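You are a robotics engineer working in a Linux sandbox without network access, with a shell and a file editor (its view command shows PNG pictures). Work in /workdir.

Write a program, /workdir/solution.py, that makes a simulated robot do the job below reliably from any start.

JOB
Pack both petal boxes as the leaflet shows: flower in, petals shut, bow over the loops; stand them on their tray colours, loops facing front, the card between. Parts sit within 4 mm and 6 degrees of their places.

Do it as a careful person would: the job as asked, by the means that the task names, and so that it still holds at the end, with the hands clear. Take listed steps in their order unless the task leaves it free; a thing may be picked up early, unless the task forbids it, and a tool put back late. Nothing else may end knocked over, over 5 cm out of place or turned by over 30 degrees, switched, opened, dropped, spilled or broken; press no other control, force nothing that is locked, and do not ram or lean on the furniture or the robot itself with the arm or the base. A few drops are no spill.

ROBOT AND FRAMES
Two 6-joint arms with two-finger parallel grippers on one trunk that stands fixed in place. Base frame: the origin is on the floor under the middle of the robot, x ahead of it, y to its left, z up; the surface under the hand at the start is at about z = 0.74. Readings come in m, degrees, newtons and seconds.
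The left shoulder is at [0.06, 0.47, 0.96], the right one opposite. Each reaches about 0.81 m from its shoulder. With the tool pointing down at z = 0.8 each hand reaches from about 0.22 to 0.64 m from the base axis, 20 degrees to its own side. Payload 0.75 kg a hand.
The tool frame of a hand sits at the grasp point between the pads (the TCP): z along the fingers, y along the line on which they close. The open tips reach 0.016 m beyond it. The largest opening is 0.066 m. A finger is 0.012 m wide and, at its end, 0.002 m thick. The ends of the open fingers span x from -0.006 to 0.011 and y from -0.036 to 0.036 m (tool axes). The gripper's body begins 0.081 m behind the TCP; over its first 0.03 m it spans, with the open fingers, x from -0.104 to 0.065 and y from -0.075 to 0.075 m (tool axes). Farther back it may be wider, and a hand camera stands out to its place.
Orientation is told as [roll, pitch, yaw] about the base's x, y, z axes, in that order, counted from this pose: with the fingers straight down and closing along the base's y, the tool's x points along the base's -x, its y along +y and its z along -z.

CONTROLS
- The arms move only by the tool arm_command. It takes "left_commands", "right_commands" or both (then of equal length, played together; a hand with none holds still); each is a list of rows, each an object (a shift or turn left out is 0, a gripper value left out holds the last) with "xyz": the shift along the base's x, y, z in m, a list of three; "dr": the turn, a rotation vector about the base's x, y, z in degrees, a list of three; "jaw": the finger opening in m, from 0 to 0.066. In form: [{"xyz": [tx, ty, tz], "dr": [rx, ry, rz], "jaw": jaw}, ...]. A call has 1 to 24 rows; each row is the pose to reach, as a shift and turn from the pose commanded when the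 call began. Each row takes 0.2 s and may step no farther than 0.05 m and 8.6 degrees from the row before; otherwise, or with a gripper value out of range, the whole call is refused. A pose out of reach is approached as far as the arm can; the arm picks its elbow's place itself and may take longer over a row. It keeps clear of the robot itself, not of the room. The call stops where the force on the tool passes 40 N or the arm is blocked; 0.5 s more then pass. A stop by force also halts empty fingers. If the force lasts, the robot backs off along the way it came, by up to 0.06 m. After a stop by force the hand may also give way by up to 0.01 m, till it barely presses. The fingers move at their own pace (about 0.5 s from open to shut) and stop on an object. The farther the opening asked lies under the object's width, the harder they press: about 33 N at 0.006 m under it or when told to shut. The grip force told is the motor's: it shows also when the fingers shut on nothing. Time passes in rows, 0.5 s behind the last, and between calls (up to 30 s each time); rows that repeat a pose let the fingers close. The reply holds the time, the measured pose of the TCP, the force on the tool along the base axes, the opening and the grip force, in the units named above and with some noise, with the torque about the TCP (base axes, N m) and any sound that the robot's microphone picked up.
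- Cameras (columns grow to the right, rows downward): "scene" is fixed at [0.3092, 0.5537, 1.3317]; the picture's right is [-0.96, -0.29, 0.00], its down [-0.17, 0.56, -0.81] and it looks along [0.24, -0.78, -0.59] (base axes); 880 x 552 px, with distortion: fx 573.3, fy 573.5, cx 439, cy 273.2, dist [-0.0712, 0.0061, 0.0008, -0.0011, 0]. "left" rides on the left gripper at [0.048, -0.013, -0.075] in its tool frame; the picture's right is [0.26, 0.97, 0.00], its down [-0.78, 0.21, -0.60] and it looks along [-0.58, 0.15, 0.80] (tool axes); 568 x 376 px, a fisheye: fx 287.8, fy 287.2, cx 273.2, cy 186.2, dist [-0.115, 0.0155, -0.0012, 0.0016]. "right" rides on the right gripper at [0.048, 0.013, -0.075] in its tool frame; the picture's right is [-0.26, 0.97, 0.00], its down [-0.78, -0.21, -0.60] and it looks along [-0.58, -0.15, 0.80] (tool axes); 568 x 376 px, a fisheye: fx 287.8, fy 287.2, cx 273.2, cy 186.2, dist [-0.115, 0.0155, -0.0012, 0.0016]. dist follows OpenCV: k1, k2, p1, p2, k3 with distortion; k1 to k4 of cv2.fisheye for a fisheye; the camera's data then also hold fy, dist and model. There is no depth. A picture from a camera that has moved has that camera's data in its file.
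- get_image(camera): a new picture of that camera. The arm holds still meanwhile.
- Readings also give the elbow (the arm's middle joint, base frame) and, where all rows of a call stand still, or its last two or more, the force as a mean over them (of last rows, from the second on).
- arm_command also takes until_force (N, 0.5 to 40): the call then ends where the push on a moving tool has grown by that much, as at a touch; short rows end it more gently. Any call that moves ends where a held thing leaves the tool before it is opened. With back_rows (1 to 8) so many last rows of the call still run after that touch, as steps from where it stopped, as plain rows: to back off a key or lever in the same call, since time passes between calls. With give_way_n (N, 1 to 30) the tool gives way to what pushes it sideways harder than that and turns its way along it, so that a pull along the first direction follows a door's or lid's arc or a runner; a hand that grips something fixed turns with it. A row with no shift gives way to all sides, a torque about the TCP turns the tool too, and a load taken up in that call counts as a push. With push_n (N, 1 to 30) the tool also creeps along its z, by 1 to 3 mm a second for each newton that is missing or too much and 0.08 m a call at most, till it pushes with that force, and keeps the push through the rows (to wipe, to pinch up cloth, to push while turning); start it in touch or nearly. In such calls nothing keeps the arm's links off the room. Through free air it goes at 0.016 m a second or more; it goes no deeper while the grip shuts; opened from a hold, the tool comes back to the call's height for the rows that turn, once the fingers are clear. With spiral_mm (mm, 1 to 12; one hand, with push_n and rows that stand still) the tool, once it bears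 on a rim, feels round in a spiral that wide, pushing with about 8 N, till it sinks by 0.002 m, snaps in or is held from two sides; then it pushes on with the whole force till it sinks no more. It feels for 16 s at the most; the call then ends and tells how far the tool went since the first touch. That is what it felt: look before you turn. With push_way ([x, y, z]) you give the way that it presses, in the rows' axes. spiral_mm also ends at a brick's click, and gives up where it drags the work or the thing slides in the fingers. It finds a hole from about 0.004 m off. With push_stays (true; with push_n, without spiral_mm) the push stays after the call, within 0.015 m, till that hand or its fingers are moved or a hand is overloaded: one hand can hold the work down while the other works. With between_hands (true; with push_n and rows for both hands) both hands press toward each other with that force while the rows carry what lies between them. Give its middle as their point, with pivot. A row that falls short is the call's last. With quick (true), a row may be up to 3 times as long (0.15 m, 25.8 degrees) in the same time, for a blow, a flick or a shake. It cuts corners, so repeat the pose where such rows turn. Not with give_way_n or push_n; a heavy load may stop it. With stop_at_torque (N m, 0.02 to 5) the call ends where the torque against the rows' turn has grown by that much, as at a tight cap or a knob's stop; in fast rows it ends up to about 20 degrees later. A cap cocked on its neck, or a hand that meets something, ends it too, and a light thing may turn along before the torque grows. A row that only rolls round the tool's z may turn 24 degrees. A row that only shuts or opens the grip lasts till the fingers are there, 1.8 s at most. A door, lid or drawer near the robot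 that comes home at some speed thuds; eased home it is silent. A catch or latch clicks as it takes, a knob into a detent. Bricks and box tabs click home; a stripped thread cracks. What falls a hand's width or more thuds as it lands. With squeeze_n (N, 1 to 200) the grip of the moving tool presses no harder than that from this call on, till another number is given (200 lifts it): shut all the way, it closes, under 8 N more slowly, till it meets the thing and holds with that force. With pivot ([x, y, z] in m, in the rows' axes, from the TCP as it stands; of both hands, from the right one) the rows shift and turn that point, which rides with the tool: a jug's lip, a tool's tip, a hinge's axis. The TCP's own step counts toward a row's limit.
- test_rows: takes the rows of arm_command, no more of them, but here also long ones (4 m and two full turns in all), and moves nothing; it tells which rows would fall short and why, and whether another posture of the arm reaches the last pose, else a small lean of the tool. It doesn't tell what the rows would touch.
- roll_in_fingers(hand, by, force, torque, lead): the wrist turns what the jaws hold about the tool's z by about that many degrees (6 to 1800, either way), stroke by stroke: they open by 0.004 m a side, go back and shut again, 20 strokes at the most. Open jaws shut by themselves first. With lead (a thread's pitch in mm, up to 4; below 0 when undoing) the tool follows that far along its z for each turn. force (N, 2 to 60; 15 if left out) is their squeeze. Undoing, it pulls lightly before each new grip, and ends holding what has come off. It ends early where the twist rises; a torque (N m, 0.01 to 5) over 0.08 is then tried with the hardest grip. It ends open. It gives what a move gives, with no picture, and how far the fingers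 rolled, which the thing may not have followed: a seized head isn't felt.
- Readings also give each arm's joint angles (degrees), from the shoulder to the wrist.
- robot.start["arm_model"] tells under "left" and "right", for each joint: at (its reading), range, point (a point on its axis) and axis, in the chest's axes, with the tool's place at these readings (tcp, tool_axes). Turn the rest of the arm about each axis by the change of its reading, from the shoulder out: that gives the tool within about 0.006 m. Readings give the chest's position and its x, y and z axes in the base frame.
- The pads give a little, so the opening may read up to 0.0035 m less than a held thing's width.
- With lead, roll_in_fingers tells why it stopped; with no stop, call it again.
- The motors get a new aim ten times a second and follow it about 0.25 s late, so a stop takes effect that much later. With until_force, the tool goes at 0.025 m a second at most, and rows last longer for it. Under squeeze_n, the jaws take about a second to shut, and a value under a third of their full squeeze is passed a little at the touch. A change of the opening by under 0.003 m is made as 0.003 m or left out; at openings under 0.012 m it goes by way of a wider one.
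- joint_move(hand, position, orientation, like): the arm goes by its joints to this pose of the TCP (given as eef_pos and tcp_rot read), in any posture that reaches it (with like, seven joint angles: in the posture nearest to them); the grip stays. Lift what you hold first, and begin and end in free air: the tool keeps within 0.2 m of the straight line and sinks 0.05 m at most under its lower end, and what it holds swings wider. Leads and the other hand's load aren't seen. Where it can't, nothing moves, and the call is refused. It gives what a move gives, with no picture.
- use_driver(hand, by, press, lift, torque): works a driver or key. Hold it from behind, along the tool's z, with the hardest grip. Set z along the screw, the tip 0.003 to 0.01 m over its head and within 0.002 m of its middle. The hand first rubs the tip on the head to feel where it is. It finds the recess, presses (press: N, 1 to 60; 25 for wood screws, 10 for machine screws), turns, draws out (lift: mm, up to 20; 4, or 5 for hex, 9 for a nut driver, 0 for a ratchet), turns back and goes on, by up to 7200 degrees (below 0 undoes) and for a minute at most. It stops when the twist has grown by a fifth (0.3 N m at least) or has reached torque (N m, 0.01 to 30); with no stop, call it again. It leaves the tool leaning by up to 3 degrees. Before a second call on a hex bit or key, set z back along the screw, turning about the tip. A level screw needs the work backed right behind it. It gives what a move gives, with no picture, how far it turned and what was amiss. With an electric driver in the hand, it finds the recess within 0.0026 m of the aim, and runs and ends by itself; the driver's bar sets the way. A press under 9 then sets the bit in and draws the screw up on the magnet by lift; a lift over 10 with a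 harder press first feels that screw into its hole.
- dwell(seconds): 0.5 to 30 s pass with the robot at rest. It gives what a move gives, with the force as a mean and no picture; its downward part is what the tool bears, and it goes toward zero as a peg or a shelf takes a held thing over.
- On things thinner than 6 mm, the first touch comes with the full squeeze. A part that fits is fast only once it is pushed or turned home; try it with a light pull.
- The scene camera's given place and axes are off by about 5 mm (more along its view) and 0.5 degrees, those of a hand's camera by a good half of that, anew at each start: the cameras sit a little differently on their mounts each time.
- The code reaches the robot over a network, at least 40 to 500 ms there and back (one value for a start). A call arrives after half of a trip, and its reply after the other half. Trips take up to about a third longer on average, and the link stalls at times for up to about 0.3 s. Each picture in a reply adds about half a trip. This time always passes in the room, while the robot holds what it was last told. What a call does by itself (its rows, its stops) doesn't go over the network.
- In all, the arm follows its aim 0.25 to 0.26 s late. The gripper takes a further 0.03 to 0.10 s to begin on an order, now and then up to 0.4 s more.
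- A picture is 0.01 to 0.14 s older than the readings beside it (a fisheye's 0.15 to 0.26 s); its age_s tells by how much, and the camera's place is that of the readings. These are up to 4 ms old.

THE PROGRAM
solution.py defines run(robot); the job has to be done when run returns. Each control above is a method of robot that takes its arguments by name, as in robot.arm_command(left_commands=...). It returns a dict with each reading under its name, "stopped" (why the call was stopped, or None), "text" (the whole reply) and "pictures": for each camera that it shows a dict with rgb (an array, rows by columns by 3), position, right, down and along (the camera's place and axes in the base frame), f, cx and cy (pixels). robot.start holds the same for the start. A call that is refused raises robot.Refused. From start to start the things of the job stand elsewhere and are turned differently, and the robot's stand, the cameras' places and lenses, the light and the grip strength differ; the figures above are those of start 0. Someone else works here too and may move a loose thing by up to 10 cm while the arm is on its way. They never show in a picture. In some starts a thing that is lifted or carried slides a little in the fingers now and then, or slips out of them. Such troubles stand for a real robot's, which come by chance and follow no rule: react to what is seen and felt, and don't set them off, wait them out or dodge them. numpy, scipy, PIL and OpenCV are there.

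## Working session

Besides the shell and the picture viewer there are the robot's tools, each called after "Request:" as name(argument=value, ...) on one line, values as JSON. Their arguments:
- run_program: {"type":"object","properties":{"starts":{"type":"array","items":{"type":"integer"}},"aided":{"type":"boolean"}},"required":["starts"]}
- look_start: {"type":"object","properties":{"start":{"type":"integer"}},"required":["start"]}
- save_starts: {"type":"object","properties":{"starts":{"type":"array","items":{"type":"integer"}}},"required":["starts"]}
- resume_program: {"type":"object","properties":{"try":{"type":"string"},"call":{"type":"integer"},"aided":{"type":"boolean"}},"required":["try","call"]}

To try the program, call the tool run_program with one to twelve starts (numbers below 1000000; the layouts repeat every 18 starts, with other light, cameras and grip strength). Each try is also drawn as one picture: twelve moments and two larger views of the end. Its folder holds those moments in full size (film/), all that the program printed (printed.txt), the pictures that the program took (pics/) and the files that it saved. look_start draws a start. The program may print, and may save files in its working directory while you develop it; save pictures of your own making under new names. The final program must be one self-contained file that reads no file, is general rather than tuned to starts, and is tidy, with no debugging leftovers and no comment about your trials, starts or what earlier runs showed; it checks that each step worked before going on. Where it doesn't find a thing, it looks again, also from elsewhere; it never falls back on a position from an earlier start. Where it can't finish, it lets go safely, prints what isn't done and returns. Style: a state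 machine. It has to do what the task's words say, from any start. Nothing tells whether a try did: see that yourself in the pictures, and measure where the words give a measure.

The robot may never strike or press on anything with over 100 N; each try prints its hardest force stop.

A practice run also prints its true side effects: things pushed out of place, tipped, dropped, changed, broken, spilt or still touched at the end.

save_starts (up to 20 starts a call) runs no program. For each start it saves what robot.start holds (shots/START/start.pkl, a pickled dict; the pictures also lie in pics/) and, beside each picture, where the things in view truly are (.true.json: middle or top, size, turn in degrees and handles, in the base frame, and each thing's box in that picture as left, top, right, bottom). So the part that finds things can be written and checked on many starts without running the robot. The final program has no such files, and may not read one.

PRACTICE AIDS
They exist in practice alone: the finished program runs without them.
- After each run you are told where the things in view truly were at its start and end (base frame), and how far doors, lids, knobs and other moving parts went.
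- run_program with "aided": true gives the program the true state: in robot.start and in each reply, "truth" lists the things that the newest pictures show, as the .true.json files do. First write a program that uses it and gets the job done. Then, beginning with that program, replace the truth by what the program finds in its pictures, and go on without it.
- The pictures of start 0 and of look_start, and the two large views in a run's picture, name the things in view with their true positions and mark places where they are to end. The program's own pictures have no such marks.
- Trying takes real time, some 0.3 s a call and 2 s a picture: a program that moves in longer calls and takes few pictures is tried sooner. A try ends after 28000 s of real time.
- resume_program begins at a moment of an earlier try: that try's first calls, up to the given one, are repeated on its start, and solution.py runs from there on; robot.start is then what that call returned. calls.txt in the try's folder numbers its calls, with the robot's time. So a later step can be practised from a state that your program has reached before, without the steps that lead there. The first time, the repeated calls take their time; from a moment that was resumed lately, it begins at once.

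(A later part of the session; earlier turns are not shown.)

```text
truly, at the start (base frame, m): wooden favour tray middle [0.491, -0.019, 0.749], turned -90.0 degrees; green favour box middle [0.314, 0.003, 0.74], turned -26.0 degrees; yellow wax rose middle [0.324, 0.128, 0.755], turned 6.0 degrees; ribbon bow middle [0.378, 0.411, 0.746], turned 145.0 degrees; pink favour box middle [0.369, -0.118, 0.74], turned -12.0 degrees; purple wax peony middle [0.613, -0.215, 0.75], turned 84.0 degrees; ribbon bow middle [0.326, -0.338, 0.746], turned -126.0 degrees; greeting card middle [0.461, -0.27, 0.773], turned -85.0 degrees; card holder middle [0.461, -0.27, 0.75], turned -85.0 degrees; pink box right petal middle [0.359, -0.168, 0.752], turned to 72.2 degrees (shut 0.0, open 70.0); pink box back loop petal middle [0.425, -0.13, 0.757], turned to 72.1 degrees (shut 0.0, open 70.0); green box front loop petal middle [0.263, 0.028, 0.757], turned to 72.1 degrees (shut 0.0, open 70.0); green box left petal middle [0.337, 0.048, 0.752], turned to 72.2 degrees (shut 0.0, open 70.0); pink box front loop petal middle [0.314, -0.107, 0.757], turned to 72.1 degrees (shut 0.0, open 70.0); green box back loop petal middle [0.365, -0.022, 0.757], turned to 72.1 degrees (shut 0.0, open 70.0); green box right petal middle [0.292, -0.042, 0.752], turned to 72.2 degrees (shut 0.0, open 70.0)
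truly, at the end (base frame, m): wooden favour tray middle [0.336, -0.003, 0.749], turned -90.0 degrees; green favour box middle [0.336, 0.087, 0.746], turned -176.0 degrees; yellow wax rose middle [0.336, 0.086, 0.762], turned -48.0 degrees; ribbon bow middle [0.335, 0.087, 0.81], turned 4.0 degrees; pink favour box middle [0.337, -0.093, 0.746], turned 176.0 degrees; purple wax peony middle [0.337, -0.092, 0.757], turned 166.0 degrees; ribbon bow middle [0.335, -0.093, 0.81], turned -4.0 degrees; greeting card middle [0.336, -0.004, 0.771], turned -89.0 degrees; green wax tablet middle [0.359, 0.575, 0.785], turned -90.0 degrees; brass finial middle [0.239, 0.58, 0.755], turned -90.0 degrees; pink wax tablet middle [0.439, 0.575, 0.785], turned -90.0 degrees; yellow wax tablet middle [0.359, 0.655, 0.785], turned -90.0 degrees; tablet holder middle [0.399, 0.615, 0.75], turned -90.0 degrees; blue wax tablet middle [0.439, 0.655, 0.785], turned -90.0 degrees; card holder middle [0.46, -0.27, 0.75], turned -86.0 degrees; pink box left petal middle [0.335, -0.12, 0.772], turned to 5.1 degrees (shut 0.0, open 70.0)
truly, parts that move: pink box right petal turns from 0 (shut) to 70 (open) degrees: 72.2 at the start, -0 to 84 on the way, 4.7 at the end; pink box back loop petal turns from 0 (shut) to 70 (open) degrees: 72.1 at the start, -0 to 72.1 on the way, -0 at the end; green box front loop petal turns from 0 (shut) to 70 (open) degrees: 72.1 at the start, -0 to 72.1 on the way, -0 at the end; green box left petal turns from 0 (shut) to 70 (open) degrees: 72.2 at the start, -0 to 84 on the way, 4.9 at the end; pink box front loop petal turns from 0 (shut) to 70 (open) degrees: 72.1 at the start, -0 to 72.1 on the way, -0 at the end; green box back loop petal turns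 from 0 (shut) to 70 (open) degrees: 72.1 at the start, -0 to 72.1 on the way, -0 at the end; green box right petal turns from 0 (shut) to 70 (open) degrees: 72.2 at the start, -0 to 74.3 on the way, 4.9 at the end; pink box left petal turns from 0 (shut) to 70 (open) degrees: 72.2 at the start, -0 to 73.6 on the way, 5.1 at the end

start 211: the program ran to its end; ended at 656 s after 413 calls; force stops 0; side effects: none; picture: runs/081_start211/film.png
truly, at the start (base frame, m): wooden favour tray middle [0.473, -0.048, 0.749], turned -81.0 degrees; green favour box middle [0.283, 0.049, 0.74], turned -90.0 degrees; yellow wax rose middle [0.554, 0.172, 0.755], turned 83.0 degrees; ribbon bow middle [0.311, 0.233, 0.746], turned 119.0 degrees; pink favour box middle [0.345, -0.138, 0.74], turned -7.0 degrees; purple wax peony middle [0.262, -0.308, 0.75], turned -2.0 degrees; ribbon bow middle [0.268, -0.214, 0.746], turned -7.0 degrees; greeting card middle [0.433, -0.258, 0.773], turned -92.0 degrees; green box front loop petal middle [0.283, 0.105, 0.757], turned to 72.1 degrees (shut 0.0, open 70.0); pink box front loop petal middle [0.289, -0.132, 0.757], turned to 72.0 degrees (shut 0.0, open 70.0); green box left petal middle [0.333, 0.049, 0.752], turned to 72.2 degrees (shut 0.0, open 70.0); pink box right petal middle [0.339, -0.188, 0.752], turned to 72.0 degrees (shut 0.0, open 70.0); pink box back loop petal middle [0.401, -0.145, 0.757], turned to 72.0 degrees (shut 0.0, open 70.0); pink box left petal middle [0.351, -0.088, 0.752], turned to 72.0 degrees (shut 0.0, open 70.0); green box back loop petal middle [0.283, -0.008, 0.757], turned to 72.1 degrees (shut 0.0, open 70.0); green box right petal middle [0.233, 0.049, 0.752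], turned to 72.2 degrees (shut 0.0, open 70.0)
truly, at the end (base frame, m): wooden favour tray middle [0.332, -0.009, 0.749], turned -91.0 degrees; green favour box middle [0.334, 0.081, 0.746], turned -177.0 degrees; yellow wax rose middle [0.333, 0.081, 0.762], turned -1.0 degrees; ribbon bow middle [0.335, 0.081, 0.81], turned 3.0 degrees; pink favour box middle [0.331, -0.099, 0.746], turned 175.0 degrees; ribbon bow middle [0.33, -0.099, 0.81], turned 175.0 degrees; greeting card middle [0.332, -0.008, 0.771], turned -90.0 degrees; green wax tablet middle [0.359, 0.575, 0.785], turned -90.0 degrees; pink wax tablet middle [0.439, 0.575, 0.785], turned -90.0 degrees; tablet holder middle [0.399, 0.615, 0.75], turned -90.0 degrees; blue wax tablet middle [0.439, 0.655, 0.785], turned -90.0 degrees; card holder middle [0.433, -0.258, 0.75], turned -92.0 degrees; pink box left petal middle [0.329, -0.125, 0.772], turned to 4.7 degrees (shut 0.0, open 70.0); green box right petal middle [0.332, 0.108, 0.772], turned to 5.0 degrees (shut 0.0, open 70.0); pink box back loop petal middle [0.31, -0.097, 0.779], turned to -0.0 degrees (shut 0.0, open 70.0); pink box front loop petal middle [0.352, -0.101, 0.779], turned to -0.0 degrees (shut 0.0, open 70.0)
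truly, parts that move: green box front loop petal turns from 0 (shut) to 70 (open) degrees: 72.1 at the start, -0 to 72.1 on the way, -0 at the end; pink box front loop petal turns from 0 (shut) to 70 (open) degrees: 72 at the start, -0 to 72 on the way, -0 at the end; green box left petal turns from 0 (shut) to 70 (open) degrees: 72.2 at the start, -0 to 84 on the way, 4.7 at the end; pink box right petal turns from 0 (shut) to 70 (open) degrees: 72 at the start, -0 to 84 on the way, 5.1 at the end; pink box back loop petal turns from 0 (shut) to 70 (open) degrees: 72 at the start, -0 to 72 on the way, -0 at the end; pink box left petal turns from 0 (shut) to 70 (open) degrees: 72 at the start, -0 to 73.4 on the way, 4.7 at the end; green box back loop petal turns from 0 (shut) to 70 (open) degrees: 72.1 at the start, -0 to 72.1 on the way, -0 at the end; green box right petal turns from 0 (shut) to 70 (open) degrees: 72.2 at the start, -0 to 73 on the way, 5 at the end

start 212: the program ran to its end; ended at 273 s after 163 calls; force stops 0; side effects: none; picture: runs/081_start212/film.png
truly, at the start (base frame, m): wooden favour tray middle [0.481, -0.052, 0.749], turned -82.0 degrees; green favour box middle [0.44, 0.149, 0.74], turned 31.0 degrees; yellow wax rose middle [0.611, 0.179, 0.755], turned 26.0 degrees; ribbon bow middle [0.244, 0.182, 0.746], turned -108.0 degrees; pink favour box middle [0.288, -0.013, 0.74], turned -28.0 degrees; purple wax peony middle [0.301, -0.204, 0.75], turned 71.0 degrees; ribbon bow middle [0.357, -0.4, 0.746], turned -147.0 degrees; greeting card middle [0.521, -0.344, 0.773], turned -87.0 degrees; card holder middle [0.521, -0.344, 0.75], turned -87.0 degrees; pink box front loop petal middle [0.237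, 0.013, 0.757], turned to 72.1 degrees (shut 0.0, open 70.0); pink box left petal middle [0.311, 0.032, 0.752], turned to 72.2 degrees (shut 0.0, open 70.0); pink box back loop petal middle [0.338, -0.039, 0.757], turned to 72.1 degrees (shut 0.0, open 70.0); green box front loop petal middle [0.392, 0.12, 0.757], turned to 72.1 degrees (shut 0.0, open 70.0); pink box right petal middle [0.264, -0.057, 0.752], turned to 72.2 degrees (shut 0.0, open 70.0); favour box leaflet middle [0.705, -0.129, 0.873], turned -88.0 degrees; green box left petal middle [0.414, 0.192, 0.752], turned to 72.2 degrees (shut 0.0, open 70.0)
truly, at the end (base frame, m): wooden favour tray middle [0.333, -0.005, 0.749], turned -91.0 degrees; green favour box middle [0.326, 0.298, 0.74], turned 0.0 degrees; yellow wax rose middle [0.611, 0.179, 0.755], turned 26.0 degrees; ribbon bow middle [0.244, 0.182, 0.746], turned -108.0 degrees; pink favour box middle [0.297, -0.301, 0.74], turned 45.0 degrees; purple wax peony middle [0.426, -0.301, 0.75], turned 71.0 degrees; ribbon bow middle [0.357, -0.4, 0.746], turned -147.0 degrees; greeting card middle [0.521, -0.344, 0.773], turned -87.0 degrees; green box left petal middle [0.326, 0.348, 0.753], turned to 68.6 degrees (shut 0.0, open 70.0); green box back loop petal middle [0.383, 0.298, 0.758], turned to 71.1 degrees (shut 0.0, open 70.0); green box front loop petal middle [0.27, 0.299, 0.758], turned to 71.2 degrees (shut 0.0, open 70.0); green box right petal middle [0.326, 0.248, 0.752], turned to 72.6 degrees (shut 0.0, open 70.0); green wax tablet middle [0.359, 0.575, 0.785], turned -90.0 degrees; pink wax tablet middle [0.439, 0.575, 0.785], turned -90.0 degrees; brass finial middle [0.239, 0.58, 0.755], turned -90.0 degrees; pink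 box front loop petal middle [0.257, -0.341, 0.758], turned to 71.5 degrees (shut 0.0, open 70.0)
truly, parts that move: pink box front loop petal turns from 0 (shut) to 70 (open) degrees: 72.1 at the start, 71.5 to 72.1 on the way, 71.5 at the end; pink box left petal turns from 0 (shut) to 70 (open) degrees: 72.2 at the start, 72.2 to 72.7 on the way, 72.7 at the end; pink box back loop petal turns from 0 (shut) to 70 (open) degrees: 72.1 at the start, 71.5 to 72.1 on the way, 71.5 at the end; green box front loop petal turns from 0 (shut) to 70 (open) degrees: 72.1 at the start, 71.2 to 72.1 on the way, 71.2 at the end; pink box right petal turns from 0 (shut) to 70 (open) degrees: 72.2 at the start, 67.7 to 84 on the way, 68.3 at the end; green box left petal turns from 0 (shut) to 70 (open) degrees: 72.2 at the start, 67.9 to 84 on the way, 68.6 at the end; green box right petal turns from 0 (shut) to 70 (open) degrees: 72.2 at the start, 72.2 to 72.6 on the way, 72.6 at the end; green box back loop petal turns from 0 (shut) to 70 (open) degrees: 72.1 at the start, 71.1 to 72.1 on the way, 71.1 at the end
CLEAR: the green box is not where it was
CLEAR: the green box is not where it was put
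SET_OUT: the green box is not where it was
SET_OUT: the green box is not where it was
SET_OUT: the green box is not where it was

start 213: the program ran to its end; ended at 711 s after 448 calls; force stops 0; side effects: none; picture: runs/081_start213/film.png
truly, at the start (base frame, m): wooden favour tray middle [0.594, -0.03, 0.749], turned -90.0 degrees; green favour box middle [0.326, -0.006, 0.74], turned -100.0 degrees; yellow wax rose middle [0.476, -0.049, 0.755], turned 175.0 degrees; ribbon bow middle [0.463, 0.188, 0.746], turned -11.0 degrees; pink favour box middle [0.463, -0.158, 0.74], turned -157.0 degrees; purple wax peony middle [0.443, -0.294, 0.75], turned -14.0 degrees; ribbon bow middle [0.352, -0.14, 0.746], turned -84.0 degrees; greeting card middle [0.584, -0.303, 0.773], turned -111.0 degrees; green box front loop petal middle [0.335, 0.05, 0.757], turned to 72.1 degrees (shut 0.0, open 70.0); green box right petal middle [0.276, 0.002, 0.752], turned to 72.2 degrees (shut 0.0, open 70.0); green box left petal middle [0.376, -0.015, 0.752], turned to 72.2 degrees (shut 0.0, open 70.0); green box back loop petal middle [0.316, -0.062, 0.757], turned to 72.1 degrees (shut 0.0, open 70.0); pink box back loop petal middle [0.411, -0.18, 0.757], turned to 72.1 degrees (shut 0.0, open 70.0); pink box right petal middle [0.444, -0.112, 0.752], turned to 72.2 degrees (shut 0.0, open 70.0); pink box left petal middle [0.482, -0.205, 0.752], turned to 72.2 degrees (shut 0.0, open 70.0); pink box front loop petal middle [0.515, -0.136, 0.757], turned to 72.1 degrees (shut 0.0, open 70.0)
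truly, at the end (base frame, m): wooden favour tray middle [0.332, -0.004, 0.749], turned -90.0 degrees; green favour box middle [0.333, 0.086, 0.746], turned 4.0 degrees; yellow wax rose middle [0.332, 0.086, 0.762], turned 121.0 degrees; ribbon bow middle [0.334, 0.086, 0.81], turned -176.0 degrees; pink favour box middle [0.332, -0.094, 0.746], turned -4.0 degrees; ribbon bow middle [0.331, -0.093, 0.81], turned -4.0 degrees; greeting card middle [0.332, -0.004, 0.771], turned -89.0 degrees; brass finial middle [0.339, 0.58, 0.755], turned -90.0 degrees; green wax tablet middle [0.459, 0.575, 0.785], turned -90.0 degrees; yellow wax tablet middle [0.459, 0.655, 0.785], turned -90.0 degrees; tablet holder middle [0.499, 0.615, 0.75], turned -90.0 degrees; pink box right petal middle [0.33, -0.121, 0.772], turned to 5.5 degrees (shut 0.0, open 70.0); green box left petal middle [0.331, 0.113, 0.772], turned to 5.5 degrees (shut 0.0, open 70.0); pink box front loop petal middle [0.311, -0.092, 0.779], turned to -0.0 degrees (shut 0.0, open 70.0); pink box back loop petal middle [0.354, -0.095, 0.779], turned to -0.0 degrees (shut 0.0, open 70.0); card holder middle [0.585, -0.303, 0.75], turned -111.0 degrees
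truly, parts that move: green box front loop petal turns from 0 (shut) to 70 (open) degrees: 72.1 at the start, -0 to 72.1 on the way, -0 at the end; green box right petal turns from 0 (shut) to 70 (open) degrees: 72.2 at the start, -0 to 84 on the way, 4.4 at the end; green box left petal turns from 0 (shut) to 70 (open) degrees: 72.2 at the start, -0 to 84 on the way, 5.5 at the end; green box back loop petal turns from 0 (shut) to 70 (open) degrees: 72.1 at the start, -0 to 72.1 on the way, -0 at the end; pink box back loop petal turns from 0 (shut) to 70 (open) degrees: 72.1 at the start, -0 to 72.1 on the way, -0 at the end; pink box right petal turns from 0 (shut) to 70 (open) degrees: 72.2 at the start, -0 to 73.4 on the way, 5.5 at the end; pink box left petal turns from 0 (shut) to 70 (open) degrees: 72.2 at the start, -0 to 84 on the way, 4.4 at the end; pink box front loop petal turns from 0 (shut) to 70 (open) degrees: 72.1 at the start, -0 to 72.1 on the way, -0 at the end

start 214: the program ran to its end; ended at 723 s after 417 calls; force stops 0; side effects: none; picture: runs/081_start214/film.png
truly, at the start (base frame, m): wooden favour tray middle [0.584, 0.024, 0.749], turned -82.0 degrees; green favour box middle [0.381, 0.165, 0.74], turned 133.0 degrees; yellow wax rose middle [0.514, 0.226, 0.755], turned 72.0 degrees; ribbon bow middle [0.434, -0.061, 0.746], turned 64.0 degrees; pink favour box middle [0.374, -0.146, 0.74], turned 173.0 degrees; purple wax peony middle [0.516, -0.251, 0.75], turned 112.0 degrees; ribbon bow middle [0.291, -0.192, 0.746], turned -21.0 degrees; greeting card middle [0.661, -0.297, 0.773], turned -116.0 degrees; green box left petal middle [0.344, 0.131, 0.752], turned to 72.2 degrees (shut 0.0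, open 70.0); green box front loop petal middle [0.419, 0.123, 0.757], turned to 72.1 degrees (shut 0.0, open 70.0); green box back loop petal middle [0.343, 0.207, 0.757], turned to 72.1 degrees (shut 0.0, open 70.0); green box right petal middle [0.418, 0.199, 0.752], turned to 72.2 degrees (shut 0.0, open 70.0); pink box right petal middle [0.38, -0.096, 0.752], turned to 72.2 degrees (shut 0.0, open 70.0); pink box back loop petal middle [0.318, -0.139, 0.757], turned to 72.1 degrees (shut 0.0, open 70.0); pink box left petal middle [0.367, -0.196, 0.752], turned to 72.2 degrees (shut 0.0, open 70.0); pink box front loop petal middle [0.43, -0.153, 0.757], turned to 72.1 degrees (shut 0.0, open 70.0)
truly, at the end (base frame, m): wooden favour tray middle [0.336, -0.001, 0.749], turned -89.0 degrees; green favour box middle [0.335, 0.089, 0.746], turned 5.0 degrees; ribbon bow middle [0.336, 0.089, 0.81], turned 5.0 degrees; pink favour box middle [0.338, -0.091, 0.746], turned -3.0 degrees; purple wax peony middle [0.338, -0.091, 0.757], turned 164.0 degrees; ribbon bow middle [0.337, -0.09, 0.81], turned 177.0 degrees; greeting card middle [0.336, 0.0, 0.771], turned -88.0 degrees; brass finial middle [0.289, 0.58, 0.755], turned -90.0 degrees; green wax tablet middle [0.409, 0.575, 0.785], turned -90.0 degrees; yellow wax tablet middle [0.409, 0.655, 0.785], turned -90.0 degrees; pink wax tablet middle [0.489, 0.575, 0.785], turned -90.0 degrees; tablet holder middle [0.449, 0.615, 0.75], turned -90.0 degrees; blue wax tablet middle [0.489, 0.655, 0.785], turned -90.0 degrees; green box left petal middle [0.332, 0.116, 0.772], turned to 5.1 degrees (shut 0.0, open 70.0); pink box right petal middle [0.337, -0.117, 0.772], turned to 4.8 degrees (shut 0.0, open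 70.0); green box front loop petal middle [0.313, 0.087, 0.779], turned to -0.0 degrees (shut 0.0, open 70.0)
truly, parts that move: green box left petal turns from 0 (shut) to 70 (open) degrees: 72.2 at the start, -0 to 72.9 on the way, 5.1 at the end; green box front loop petal turns from 0 (shut) to 70 (open) degrees: 72.1 at the start, -0 to 72.1 on the way, -0 at the end; green box back loop petal turns from 0 (shut) to 70 (open) degrees: 72.1 at the start, -0 to 72.1 on the way, -0 at the end; green box right petal turns from 0 (shut) to 70 (open) degrees: 72.2 at the start, -0 to 84 on the way, 4.8 at the end; pink box right petal turns from 0 (shut) to 70 (open) degrees: 72.2 at the start, -0 to 75.3 on the way, 4.8 at the end; pink box back loop petal turns from 0 (shut) to 70 (open) degrees: 72.1 at the start, -0 to 72.1 on the way, -0 at the end; pink box left petal turns from 0 (shut) to 70 (open) degrees: 72.2 at the start, -0 to 84 on the way, 4.8 at the end; pink box front loop petal turns from 0 (shut) to 70 (open) degrees: 72.1 at the start, -0 to 72.1 on the way, -0 at the end

start 215: the program ran to its end; ended at 306 s after 182 calls; force stops 0; side effects: none; picture: runs/081_start215/film.png
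truly, at the start (base frame, m): wooden favour tray middle [0.494, -0.04, 0.749], turned -93.0 degrees; green favour box middle [0.397, 0.31, 0.74], turned -55.0 degrees; yellow wax rose middle [0.435, 0.189, 0.755], turned 39.0 degrees; ribbon bow middle [0.388, 0.012, 0.746], turned -163.0 degrees; pink favour box middle [0.36, -0.087, 0.74], turned 119.0 degrees; purple wax peony middle [0.344, -0.256, 0.75], turned -165.0 degrees; ribbon bow middle [0.363, -0.183, 0.746], turned -111.0 degrees; greeting card middle [0.49, -0.323, 0.773], turned -98.0 degrees; pink box front loop petal middle [0.387, -0.137, 0.757], turned to 72.1 degrees (shut 0.0, open 70.0); card holder middle [0.49, -0.323, 0.75], turned -98.0 degrees; pink box left petal middle [0.316, -0.111, 0.752], turned to 72.2 degrees (shut 0.0, open 70.0); pink box right petal middle [0.404, -0.063, 0.752], turned to 72.2 degrees (shut 0.0, open 70.0); pink box back loop petal middle [0.333, -0.037, 0.757], turned to 72.1 degrees (shut 0.0, open 70.0); green box right petal middle [0.356, 0.281, 0.752], turned to 72.2 degrees (shut 0.0, open 70.0); favour box leaflet middle [0.68, -0.067, 0.873], turned -86.0 degrees; green box back loop petal middle [0.43, 0.264, 0.757], turned to 72.1 degrees (shut 0.0, open 70.0)
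truly, at the end (base frame, m): wooden favour tray middle [0.335, -0.002, 0.749], turned -91.0 degrees; green favour box middle [0.337, 0.088, 0.756], turned -90.0 degrees; yellow wax rose middle [0.435, 0.189, 0.755], turned 39.0 degrees; ribbon bow middle [0.269, 0.327, 0.746], turned -164.0 degrees; pink favour box middle [0.33, -0.382, 0.74], turned 45.0 degrees; purple wax peony middle [0.344, -0.256, 0.75], turned -165.0 degrees; ribbon bow middle [0.253, -0.253, 0.746], turned -156.0 degrees; greeting card middle [0.49, -0.323, 0.773], turned -98.0 degrees; green box left petal middle [0.386, 0.088, 0.77], turned to 64.2 degrees (shut 0.0, open 70.0); green box front loop petal middle [0.337, 0.143, 0.776], turned to 64.9 degrees (shut 0.0, open 70.0); green box back loop petal middle [0.337, 0.032, 0.774], turned to 69.9 degrees (shut 0.0, open 70.0); green box right petal middle [0.287, 0.088, 0.767], turned to 72.7 degrees (shut 0.0, open 70.0); pink box front loop petal middle [0.29, -0.422, 0.758], turned to 71.4 degrees (shut 0.0, open 70.0); pink box right petal middle [0.366, -0.418, 0.752], turned to 72.5 degrees (shut 0.0, open 70.0); pink box left petal middle [0.295, -0.347, 0.753], turned to 68.8 degrees (shut 0.0, open 70.0); pink box back loop petal middle [0.371, -0.342, 0.757], turned to 71.9 degrees (shut 0.0, open 70.0)
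truly, parts that move: pink box front loop petal turns from 0 (shut) to 70 (open) degrees: 72.1 at the start, 71.4 to 72.1 on the way, 71.4 at the end; pink box left petal turns from 0 (shut) to 70 (open) degrees: 72.2 at the start, 67.6 to 84 on the way, 68.8 at the end; pink box right petal turns from 0 (shut) to 70 (open) degrees: 72.2 at the start, 72.2 to 72.5 on the way, 72.5 at the end; pink box back loop petal turns from 0 (shut) to 70 (open) degrees: 72.1 at the start, 71.8 to 72.1 on the way, 71.9 at the end; green box right petal turns from 0 (shut) to 70 (open) degrees: 72.2 at the start, 72.2 to 73 on the way, 72.7 at the end; green box back loop petal turns from 0 (shut) to 70 (open) degrees: 72.1 at the start, 69.9 to 72.1 on the way, 69.9 at the end; green box front loop petal turns from 0 (shut) to 70 (open) degrees: 72.1 at the start, 64.9 to 72.1 on the way, 64.9 at the end; green box left petal turns from 0 (shut) to 70 (open) degrees: 72.2 at the start, 64.1 to 84 on the way, 64.2 at the end
SET_OUT: the green box is not where it was
SET_OUT: the green box is not on its pocket
SET_OUT: the green box is not where it was
SET_OUT: the green box is not where it was
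SET_OUT: the green box is not where it was

start 216: the program ran to its end; ended at 148 s after 89 calls; force stops 0; side effects: none; picture: runs/081_start216/film.png
truly, at the start (base frame, m): wooden favour tray middle [0.557, -0.152, 0.749], turned -61.0 degrees; green favour box middle [0.342, 0.002, 0.74], turned -27.0 degrees; yellow wax rose middle [0.522, 0.126, 0.755], turned 118.0 degrees; ribbon bow middle [0.312, 0.101, 0.746], turned 142.0 degrees; pink favour box middle [0.367, -0.254, 0.74], turned -5.0 degrees; purple wax peony middle [0.341, -0.43, 0.75], turned 173.0 degrees; ribbon bow middle [0.454, -0.452, 0.746], turned 91.0 degrees; greeting card middle [0.631, -0.399, 0.773], turned -58.0 degrees; green box front loop petal middle [0.292, 0.028, 0.757], turned to 72.0 degrees (shut 0.0, open 70.0); green box right petal middle [0.319, -0.043, 0.752], turned to 72.0 degrees (shut 0.0, open 70.0); green box back loop petal middle [0.393, -0.024, 0.757], turned to 72.0 degrees (shut 0.0, open 70.0); green box left petal middle [0.365, 0.047, 0.752], turned to 72.0 degrees (shut 0.0, open 70.0); pink box back loop petal middle [0.424, -0.259, 0.757], turned to 72.0 degrees (shut 0.0, open 70.0); pink box right petal middle [0.363, -0.304, 0.752], turned to 72.0 degrees (shut 0.0, open 70.0); pink box front loop petal middle [0.311, -0.249, 0.757], turned to 72.0 degrees (shut 0.0, open 70.0); pink box left petal middle [0.372, -0.204, 0.752], turned to 72.0 degrees (shut 0.0, open 70.0)
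truly, at the end (base frame, m): wooden favour tray middle [0.557, -0.152, 0.749], turned -61.0 degrees; green favour box middle [0.342, 0.002, 0.74], turned -27.0 degrees; yellow wax rose middle [0.522, 0.126, 0.755], turned 118.0 degrees; ribbon bow middle [0.312, 0.101, 0.746], turned 142.0 degrees; pink favour box middle [0.367, -0.254, 0.74], turned -5.0 degrees; purple wax peony middle [0.341, -0.43, 0.75], turned 173.0 degrees; ribbon bow middle [0.454, -0.452, 0.746], turned 91.0 degrees; greeting card middle [0.631, -0.399, 0.773], turned -58.0 degrees; green box left petal middle [0.365, 0.047, 0.752], turned to 72.0 degrees (shut 0.0, open 70.0); green box back loop petal middle [0.393, -0.024, 0.757], turned to 72.0 degrees (shut 0.0, open 70.0); green box front loop petal middle [0.292, 0.028, 0.757], turned to 72.0 degrees (shut 0.0, open 70.0); green box right petal middle [0.319, -0.043, 0.752], turned to 72.0 degrees (shut 0.0, open 70.0); pink box right petal middle [0.363, -0.304, 0.752], turned to 72.0 degrees (shut 0.0, open 70.0); pink box front loop petal middle [0.311, -0.249, 0.757], turned to 72.0 degrees (shut 0.0, open 70.0); pink box left petal middle [0.372, -0.204, 0.752], turned to 72.0 degrees (shut 0.0, open 70.0); pink box back loop petal middle [0.424, -0.259, 0.757], turned to 72.0 degrees (shut 0.0, open 70.0)
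truly, parts that move: green box front loop petal turns from 0 (shut) to 70 (open) degrees: 72 at the start, 72 to 72 on the way, 72 at the end; green box right petal turns from 0 (shut) to 70 (open) degrees: 72 at the start, 72 to 72 on the way, 72 at the end; green box back loop petal turns from 0 (shut) to 70 (open) degrees: 72 at the start, 72 to 72 on the way, 72 at the end; green box left petal turns from 0 (shut) to 70 (open) degrees: 72 at the start, 72 to 72 on the way, 72 at the end; pink box back loop petal turns from 0 (shut) to 70 (open) degrees: 72 at the start, 72 to 72 on the way, 72 at the end; pink box right petal turns from 0 (shut) to 70 (open) degrees: 72 at the start, 72 to 72 on the way, 72 at the end; pink box front loop petal turns from 0 (shut) to 70 (open) degrees: 72 at the start, 72 to 72 on the way, 72 at the end; pink box left petal turns from 0 (shut) to 70 (open) degrees: 72 at the start, 72 to 72 on the way, 72 at the end
CLEAR: the green box is not where it was
CLEAR: the green box is not where it was
CLEAR: the green box is not where it was
CLEAR: the green box is not where it was
CLEAR: the green box is not where it was

start 217: the program ran to its end; ended at 706 s after 375 calls; force stops 0; side effects: none; picture: runs/081_start217/film.png
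truly, at the start (base frame, m): wooden favour tray middle [0.492, -0.032, 0.749], turned -88.0 degrees; green favour box middle [0.292, 0.112, 0.74], turned 114.0 degrees; yellow wax rose middle [0.465, 0.148, 0.755], turned 100.0 degrees; ribbon bow middle [0.297, 0.232, 0.746], turned -26.0 degrees; pink favour box middle [0.36, -0.079, 0.74], turned -93.0 degrees; purple wax peony middle [0.218, -0.264, 0.75], turned 77.0 degrees; ribbon bow middle [0.267, -0.403, 0.746], turned 141.0 degrees; greeting card middle [0.415, -0.261, 0.773], turned -78.0 degrees; green box front loop petal middle [0.315, 0.06, 0.757], turned to 72.1 degrees (shut 0.0, open 70.0); pink box front loop petal middle [0.363, -0.022, 0.757], turned to 72.1 degrees (shut 0.0, open 70.0); green box right petal middle [0.338, 0.133, 0.752], turned to 72.2 degrees (shut 0.0, open 70.0); green box left petal middle [0.246, 0.091, 0.752], turned to 72.2 degrees (shut 0.0, open 70.0); pink box right petal middle [0.309, -0.076, 0.752], turned to 72.2 degrees (shut 0.0, open 70.0); green box back loop petal middle [0.269, 0.164, 0.757], turned to 72.1 degrees (shut 0.0, open 70.0); pink box left petal middle [0.41, -0.082, 0.752], turned to 72.2 degrees (shut 0.0, open 70.0); pink box back loop petal middle [0.357, -0.136, 0.757], turned to 72.1 degrees (shut 0.0, open 70.0)
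truly, at the end (base frame, m): wooden favour tray middle [0.336, -0.001, 0.749], turned -90.0 degrees; green favour box middle [0.337, 0.089, 0.746], turned 4.0 degrees; yellow wax rose middle [0.338, 0.089, 0.762], turned -15.0 degrees; ribbon bow middle [0.338, 0.089, 0.81], turned -176.0 degrees; pink favour box middle [0.335, -0.091, 0.746], turned 176.0 degrees; purple wax peony middle [0.335, -0.092, 0.757], turned 102.0 degrees; ribbon bow middle [0.334, -0.091, 0.81], turned -4.0 degrees; greeting card middle [0.336, -0.001, 0.771], turned -89.0 degrees; green wax tablet middle [0.359, 0.575, 0.785], turned -90.0 degrees; pink wax tablet middle [0.439, 0.575, 0.785], turned -90.0 degrees; tablet holder middle [0.399, 0.615, 0.75], turned -90.0 degrees; card holder middle [0.414, -0.262, 0.75], turned -78.0 degrees; blue wax tablet middle [0.439, 0.655, 0.785], turned -90.0 degrees; pink box left petal middle [0.333, -0.118, 0.772], turned to 5.2 degrees (shut 0.0, open 70.0); green box left petal middle [0.335, 0.115, 0.772], turned to 5.1 degrees (shut 0.0, open 70.0); pink box back loop petal middle [0.314, -0.089, 0.779], turned to -0.0 degrees (shut 0.0, open 70.0)
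truly, parts that move: green box front loop petal turns from 0 (shut) to 70 (open) degrees: 72.1 at the start, -0 to 72.1 on the way, -0 at the end; pink box front loop petal turns from 0 (shut) to 70 (open) degrees: 72.1 at the start, -0 to 72.1 on the way, -0 at the end; green box right petal turns from 0 (shut) to 70 (open) degrees: 72.2 at the start, -0 to 84 on the way, 4.8 at the end; green box left petal turns from 0 (shut) to 70 (open) degrees: 72.2 at the start, -0 to 73.3 on the way, 5.1 at the end; pink box right petal turns from 0 (shut) to 70 (open) degrees: 72.2 at the start, -0 to 84 on the way, 4.6 at the end; green box back loop petal turns from 0 (shut) to 70 (open) degrees: 72.1 at the start, -0 to 72.1 on the way, -0 at the end; pink box left petal turns from 0 (shut) to 70 (open) degrees: 72.2 at the start, -0 to 72.9 on the way, 5.2 at the end; pink box back loop petal turns from 0 (shut) to 70 (open) degrees: 72.1 at the start, -0 to 72.1 on the way, -0 at the end

start 218: the program ran to its end; ended at 659 s after 420 calls; force stops 0; side effects: none; picture: runs/081_start218/film.png
truly, at the start (base frame, m): wooden favour tray middle [0.494, -0.03, 0.749], turned -90.0 degrees; green favour box middle [0.343, 0.115, 0.74], turned 18.0 degrees; yellow wax rose middle [0.437, 0.32, 0.755], turned 142.0 degrees; ribbon bow middle [0.369, 0.027, 0.746], turned -159.0 degrees; pink favour box middle [0.303, -0.093, 0.74], turned 171.0 degrees; purple wax peony middle [0.377, -0.043, 0.75], turned 18.0 degrees; ribbon bow middle [0.287, -0.26, 0.746], turned -86.0 degrees; greeting card middle [0.477, -0.262, 0.773], turned -110.0 degrees; green box front loop petal middle [0.288, 0.097, 0.757], turned to 72.1 degrees (shut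 0.0, open 70.0); green box left petal middle [0.327, 0.163, 0.752], turned to 72.2 degrees (shut 0.0, open 70.0); pink box left petal middle [0.296, -0.143, 0.752], turned to 72.2 degrees (shut 0.0, open 70.0); green box right petal middle [0.358, 0.067, 0.752], turned to 72.2 degrees (shut 0.0, open 70.0); pink box front loop petal middle [0.36, -0.102, 0.757], turned to 72.1 degrees (shut 0.0, open 70.0); green box back loop petal middle [0.397, 0.132, 0.757], turned to 72.1 degrees (shut 0.0, open 70.0); pink box back loop petal middle [0.247, -0.085, 0.757], turned to 72.1 degrees (shut 0.0, open 70.0); pink box right petal middle [0.311, -0.043, 0.752], turned to 72.2 degrees (shut 0.0, open 70.0)
truly, at the end (base frame, m): wooden favour tray middle [0.335, -0.004, 0.749], turned -89.0 degrees; green favour box middle [0.334, 0.086, 0.746], turned -176.0 degrees; yellow wax rose middle [0.334, 0.087, 0.762], turned 88.0 degrees; ribbon bow middle [0.335, 0.087, 0.81], turned 4.0 degrees; pink favour box middle [0.336, -0.094, 0.746], turned -3.0 degrees; purple wax peony middle [0.335, -0.094, 0.757], turned 72.0 degrees; ribbon bow middle [0.335, -0.093, 0.81], turned -3.0 degrees; greeting card middle [0.335, -0.004, 0.771], turned -88.0 degrees; green wax tablet middle [0.359, 0.575, 0.785], turned -90.0 degrees; brass finial middle [0.239, 0.58, 0.755], turned -90.0 degrees; pink wax tablet middle [0.439, 0.575, 0.785], turned -90.0 degrees; yellow wax tablet middle [0.359, 0.655, 0.785], turned -90.0 degrees; tablet holder middle [0.399, 0.615, 0.75], turned -90.0 degrees; blue wax tablet middle [0.439, 0.655, 0.785], turned -90.0 degrees; card holder middle [0.477, -0.262, 0.75], turned -110.0 degrees; pink box right petal middle [0.335, -0.12, 0.772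], turned to 5.0 degrees (shut 0.0, open 70.0)
truly, parts that move: green box front loop petal turns from 0 (shut) to 70 (open) degrees: 72.1 at the start, -0 to 72.1 on the way, -0 at the end; green box left petal turns from 0 (shut) to 70 (open) degrees: 72.2 at the start, -0 to 84 on the way, 5.5 at the end; pink box left petal turns from 0 (shut) to 70 (open) degrees: 72.2 at the start, -0 to 84 on the way, 4.8 at the end; green box right petal turns from 0 (shut) to 70 (open) degrees: 72.2 at the start, -0 to 73.8 on the way, 5.8 at the end; pink box front loop petal turns from 0 (shut) to 70 (open) degrees: 72.1 at the start, -0 to 72.3 on the way, -0 at the end; green box back loop petal turns from 0 (shut) to 70 (open) degrees: 72.1 at the start, -0 to 72.1 on the way, -0 at the end; pink box back loop petal turns from 0 (shut) to 70 (open) degrees: 72.1 at the start, -0 to 72.1 on the way, -0 at the end; pink box right petal turns from 0 (shut) to 70 (open) degrees: 72.2 at the start, -0 to 80.7 on the way, 5 at the end
```

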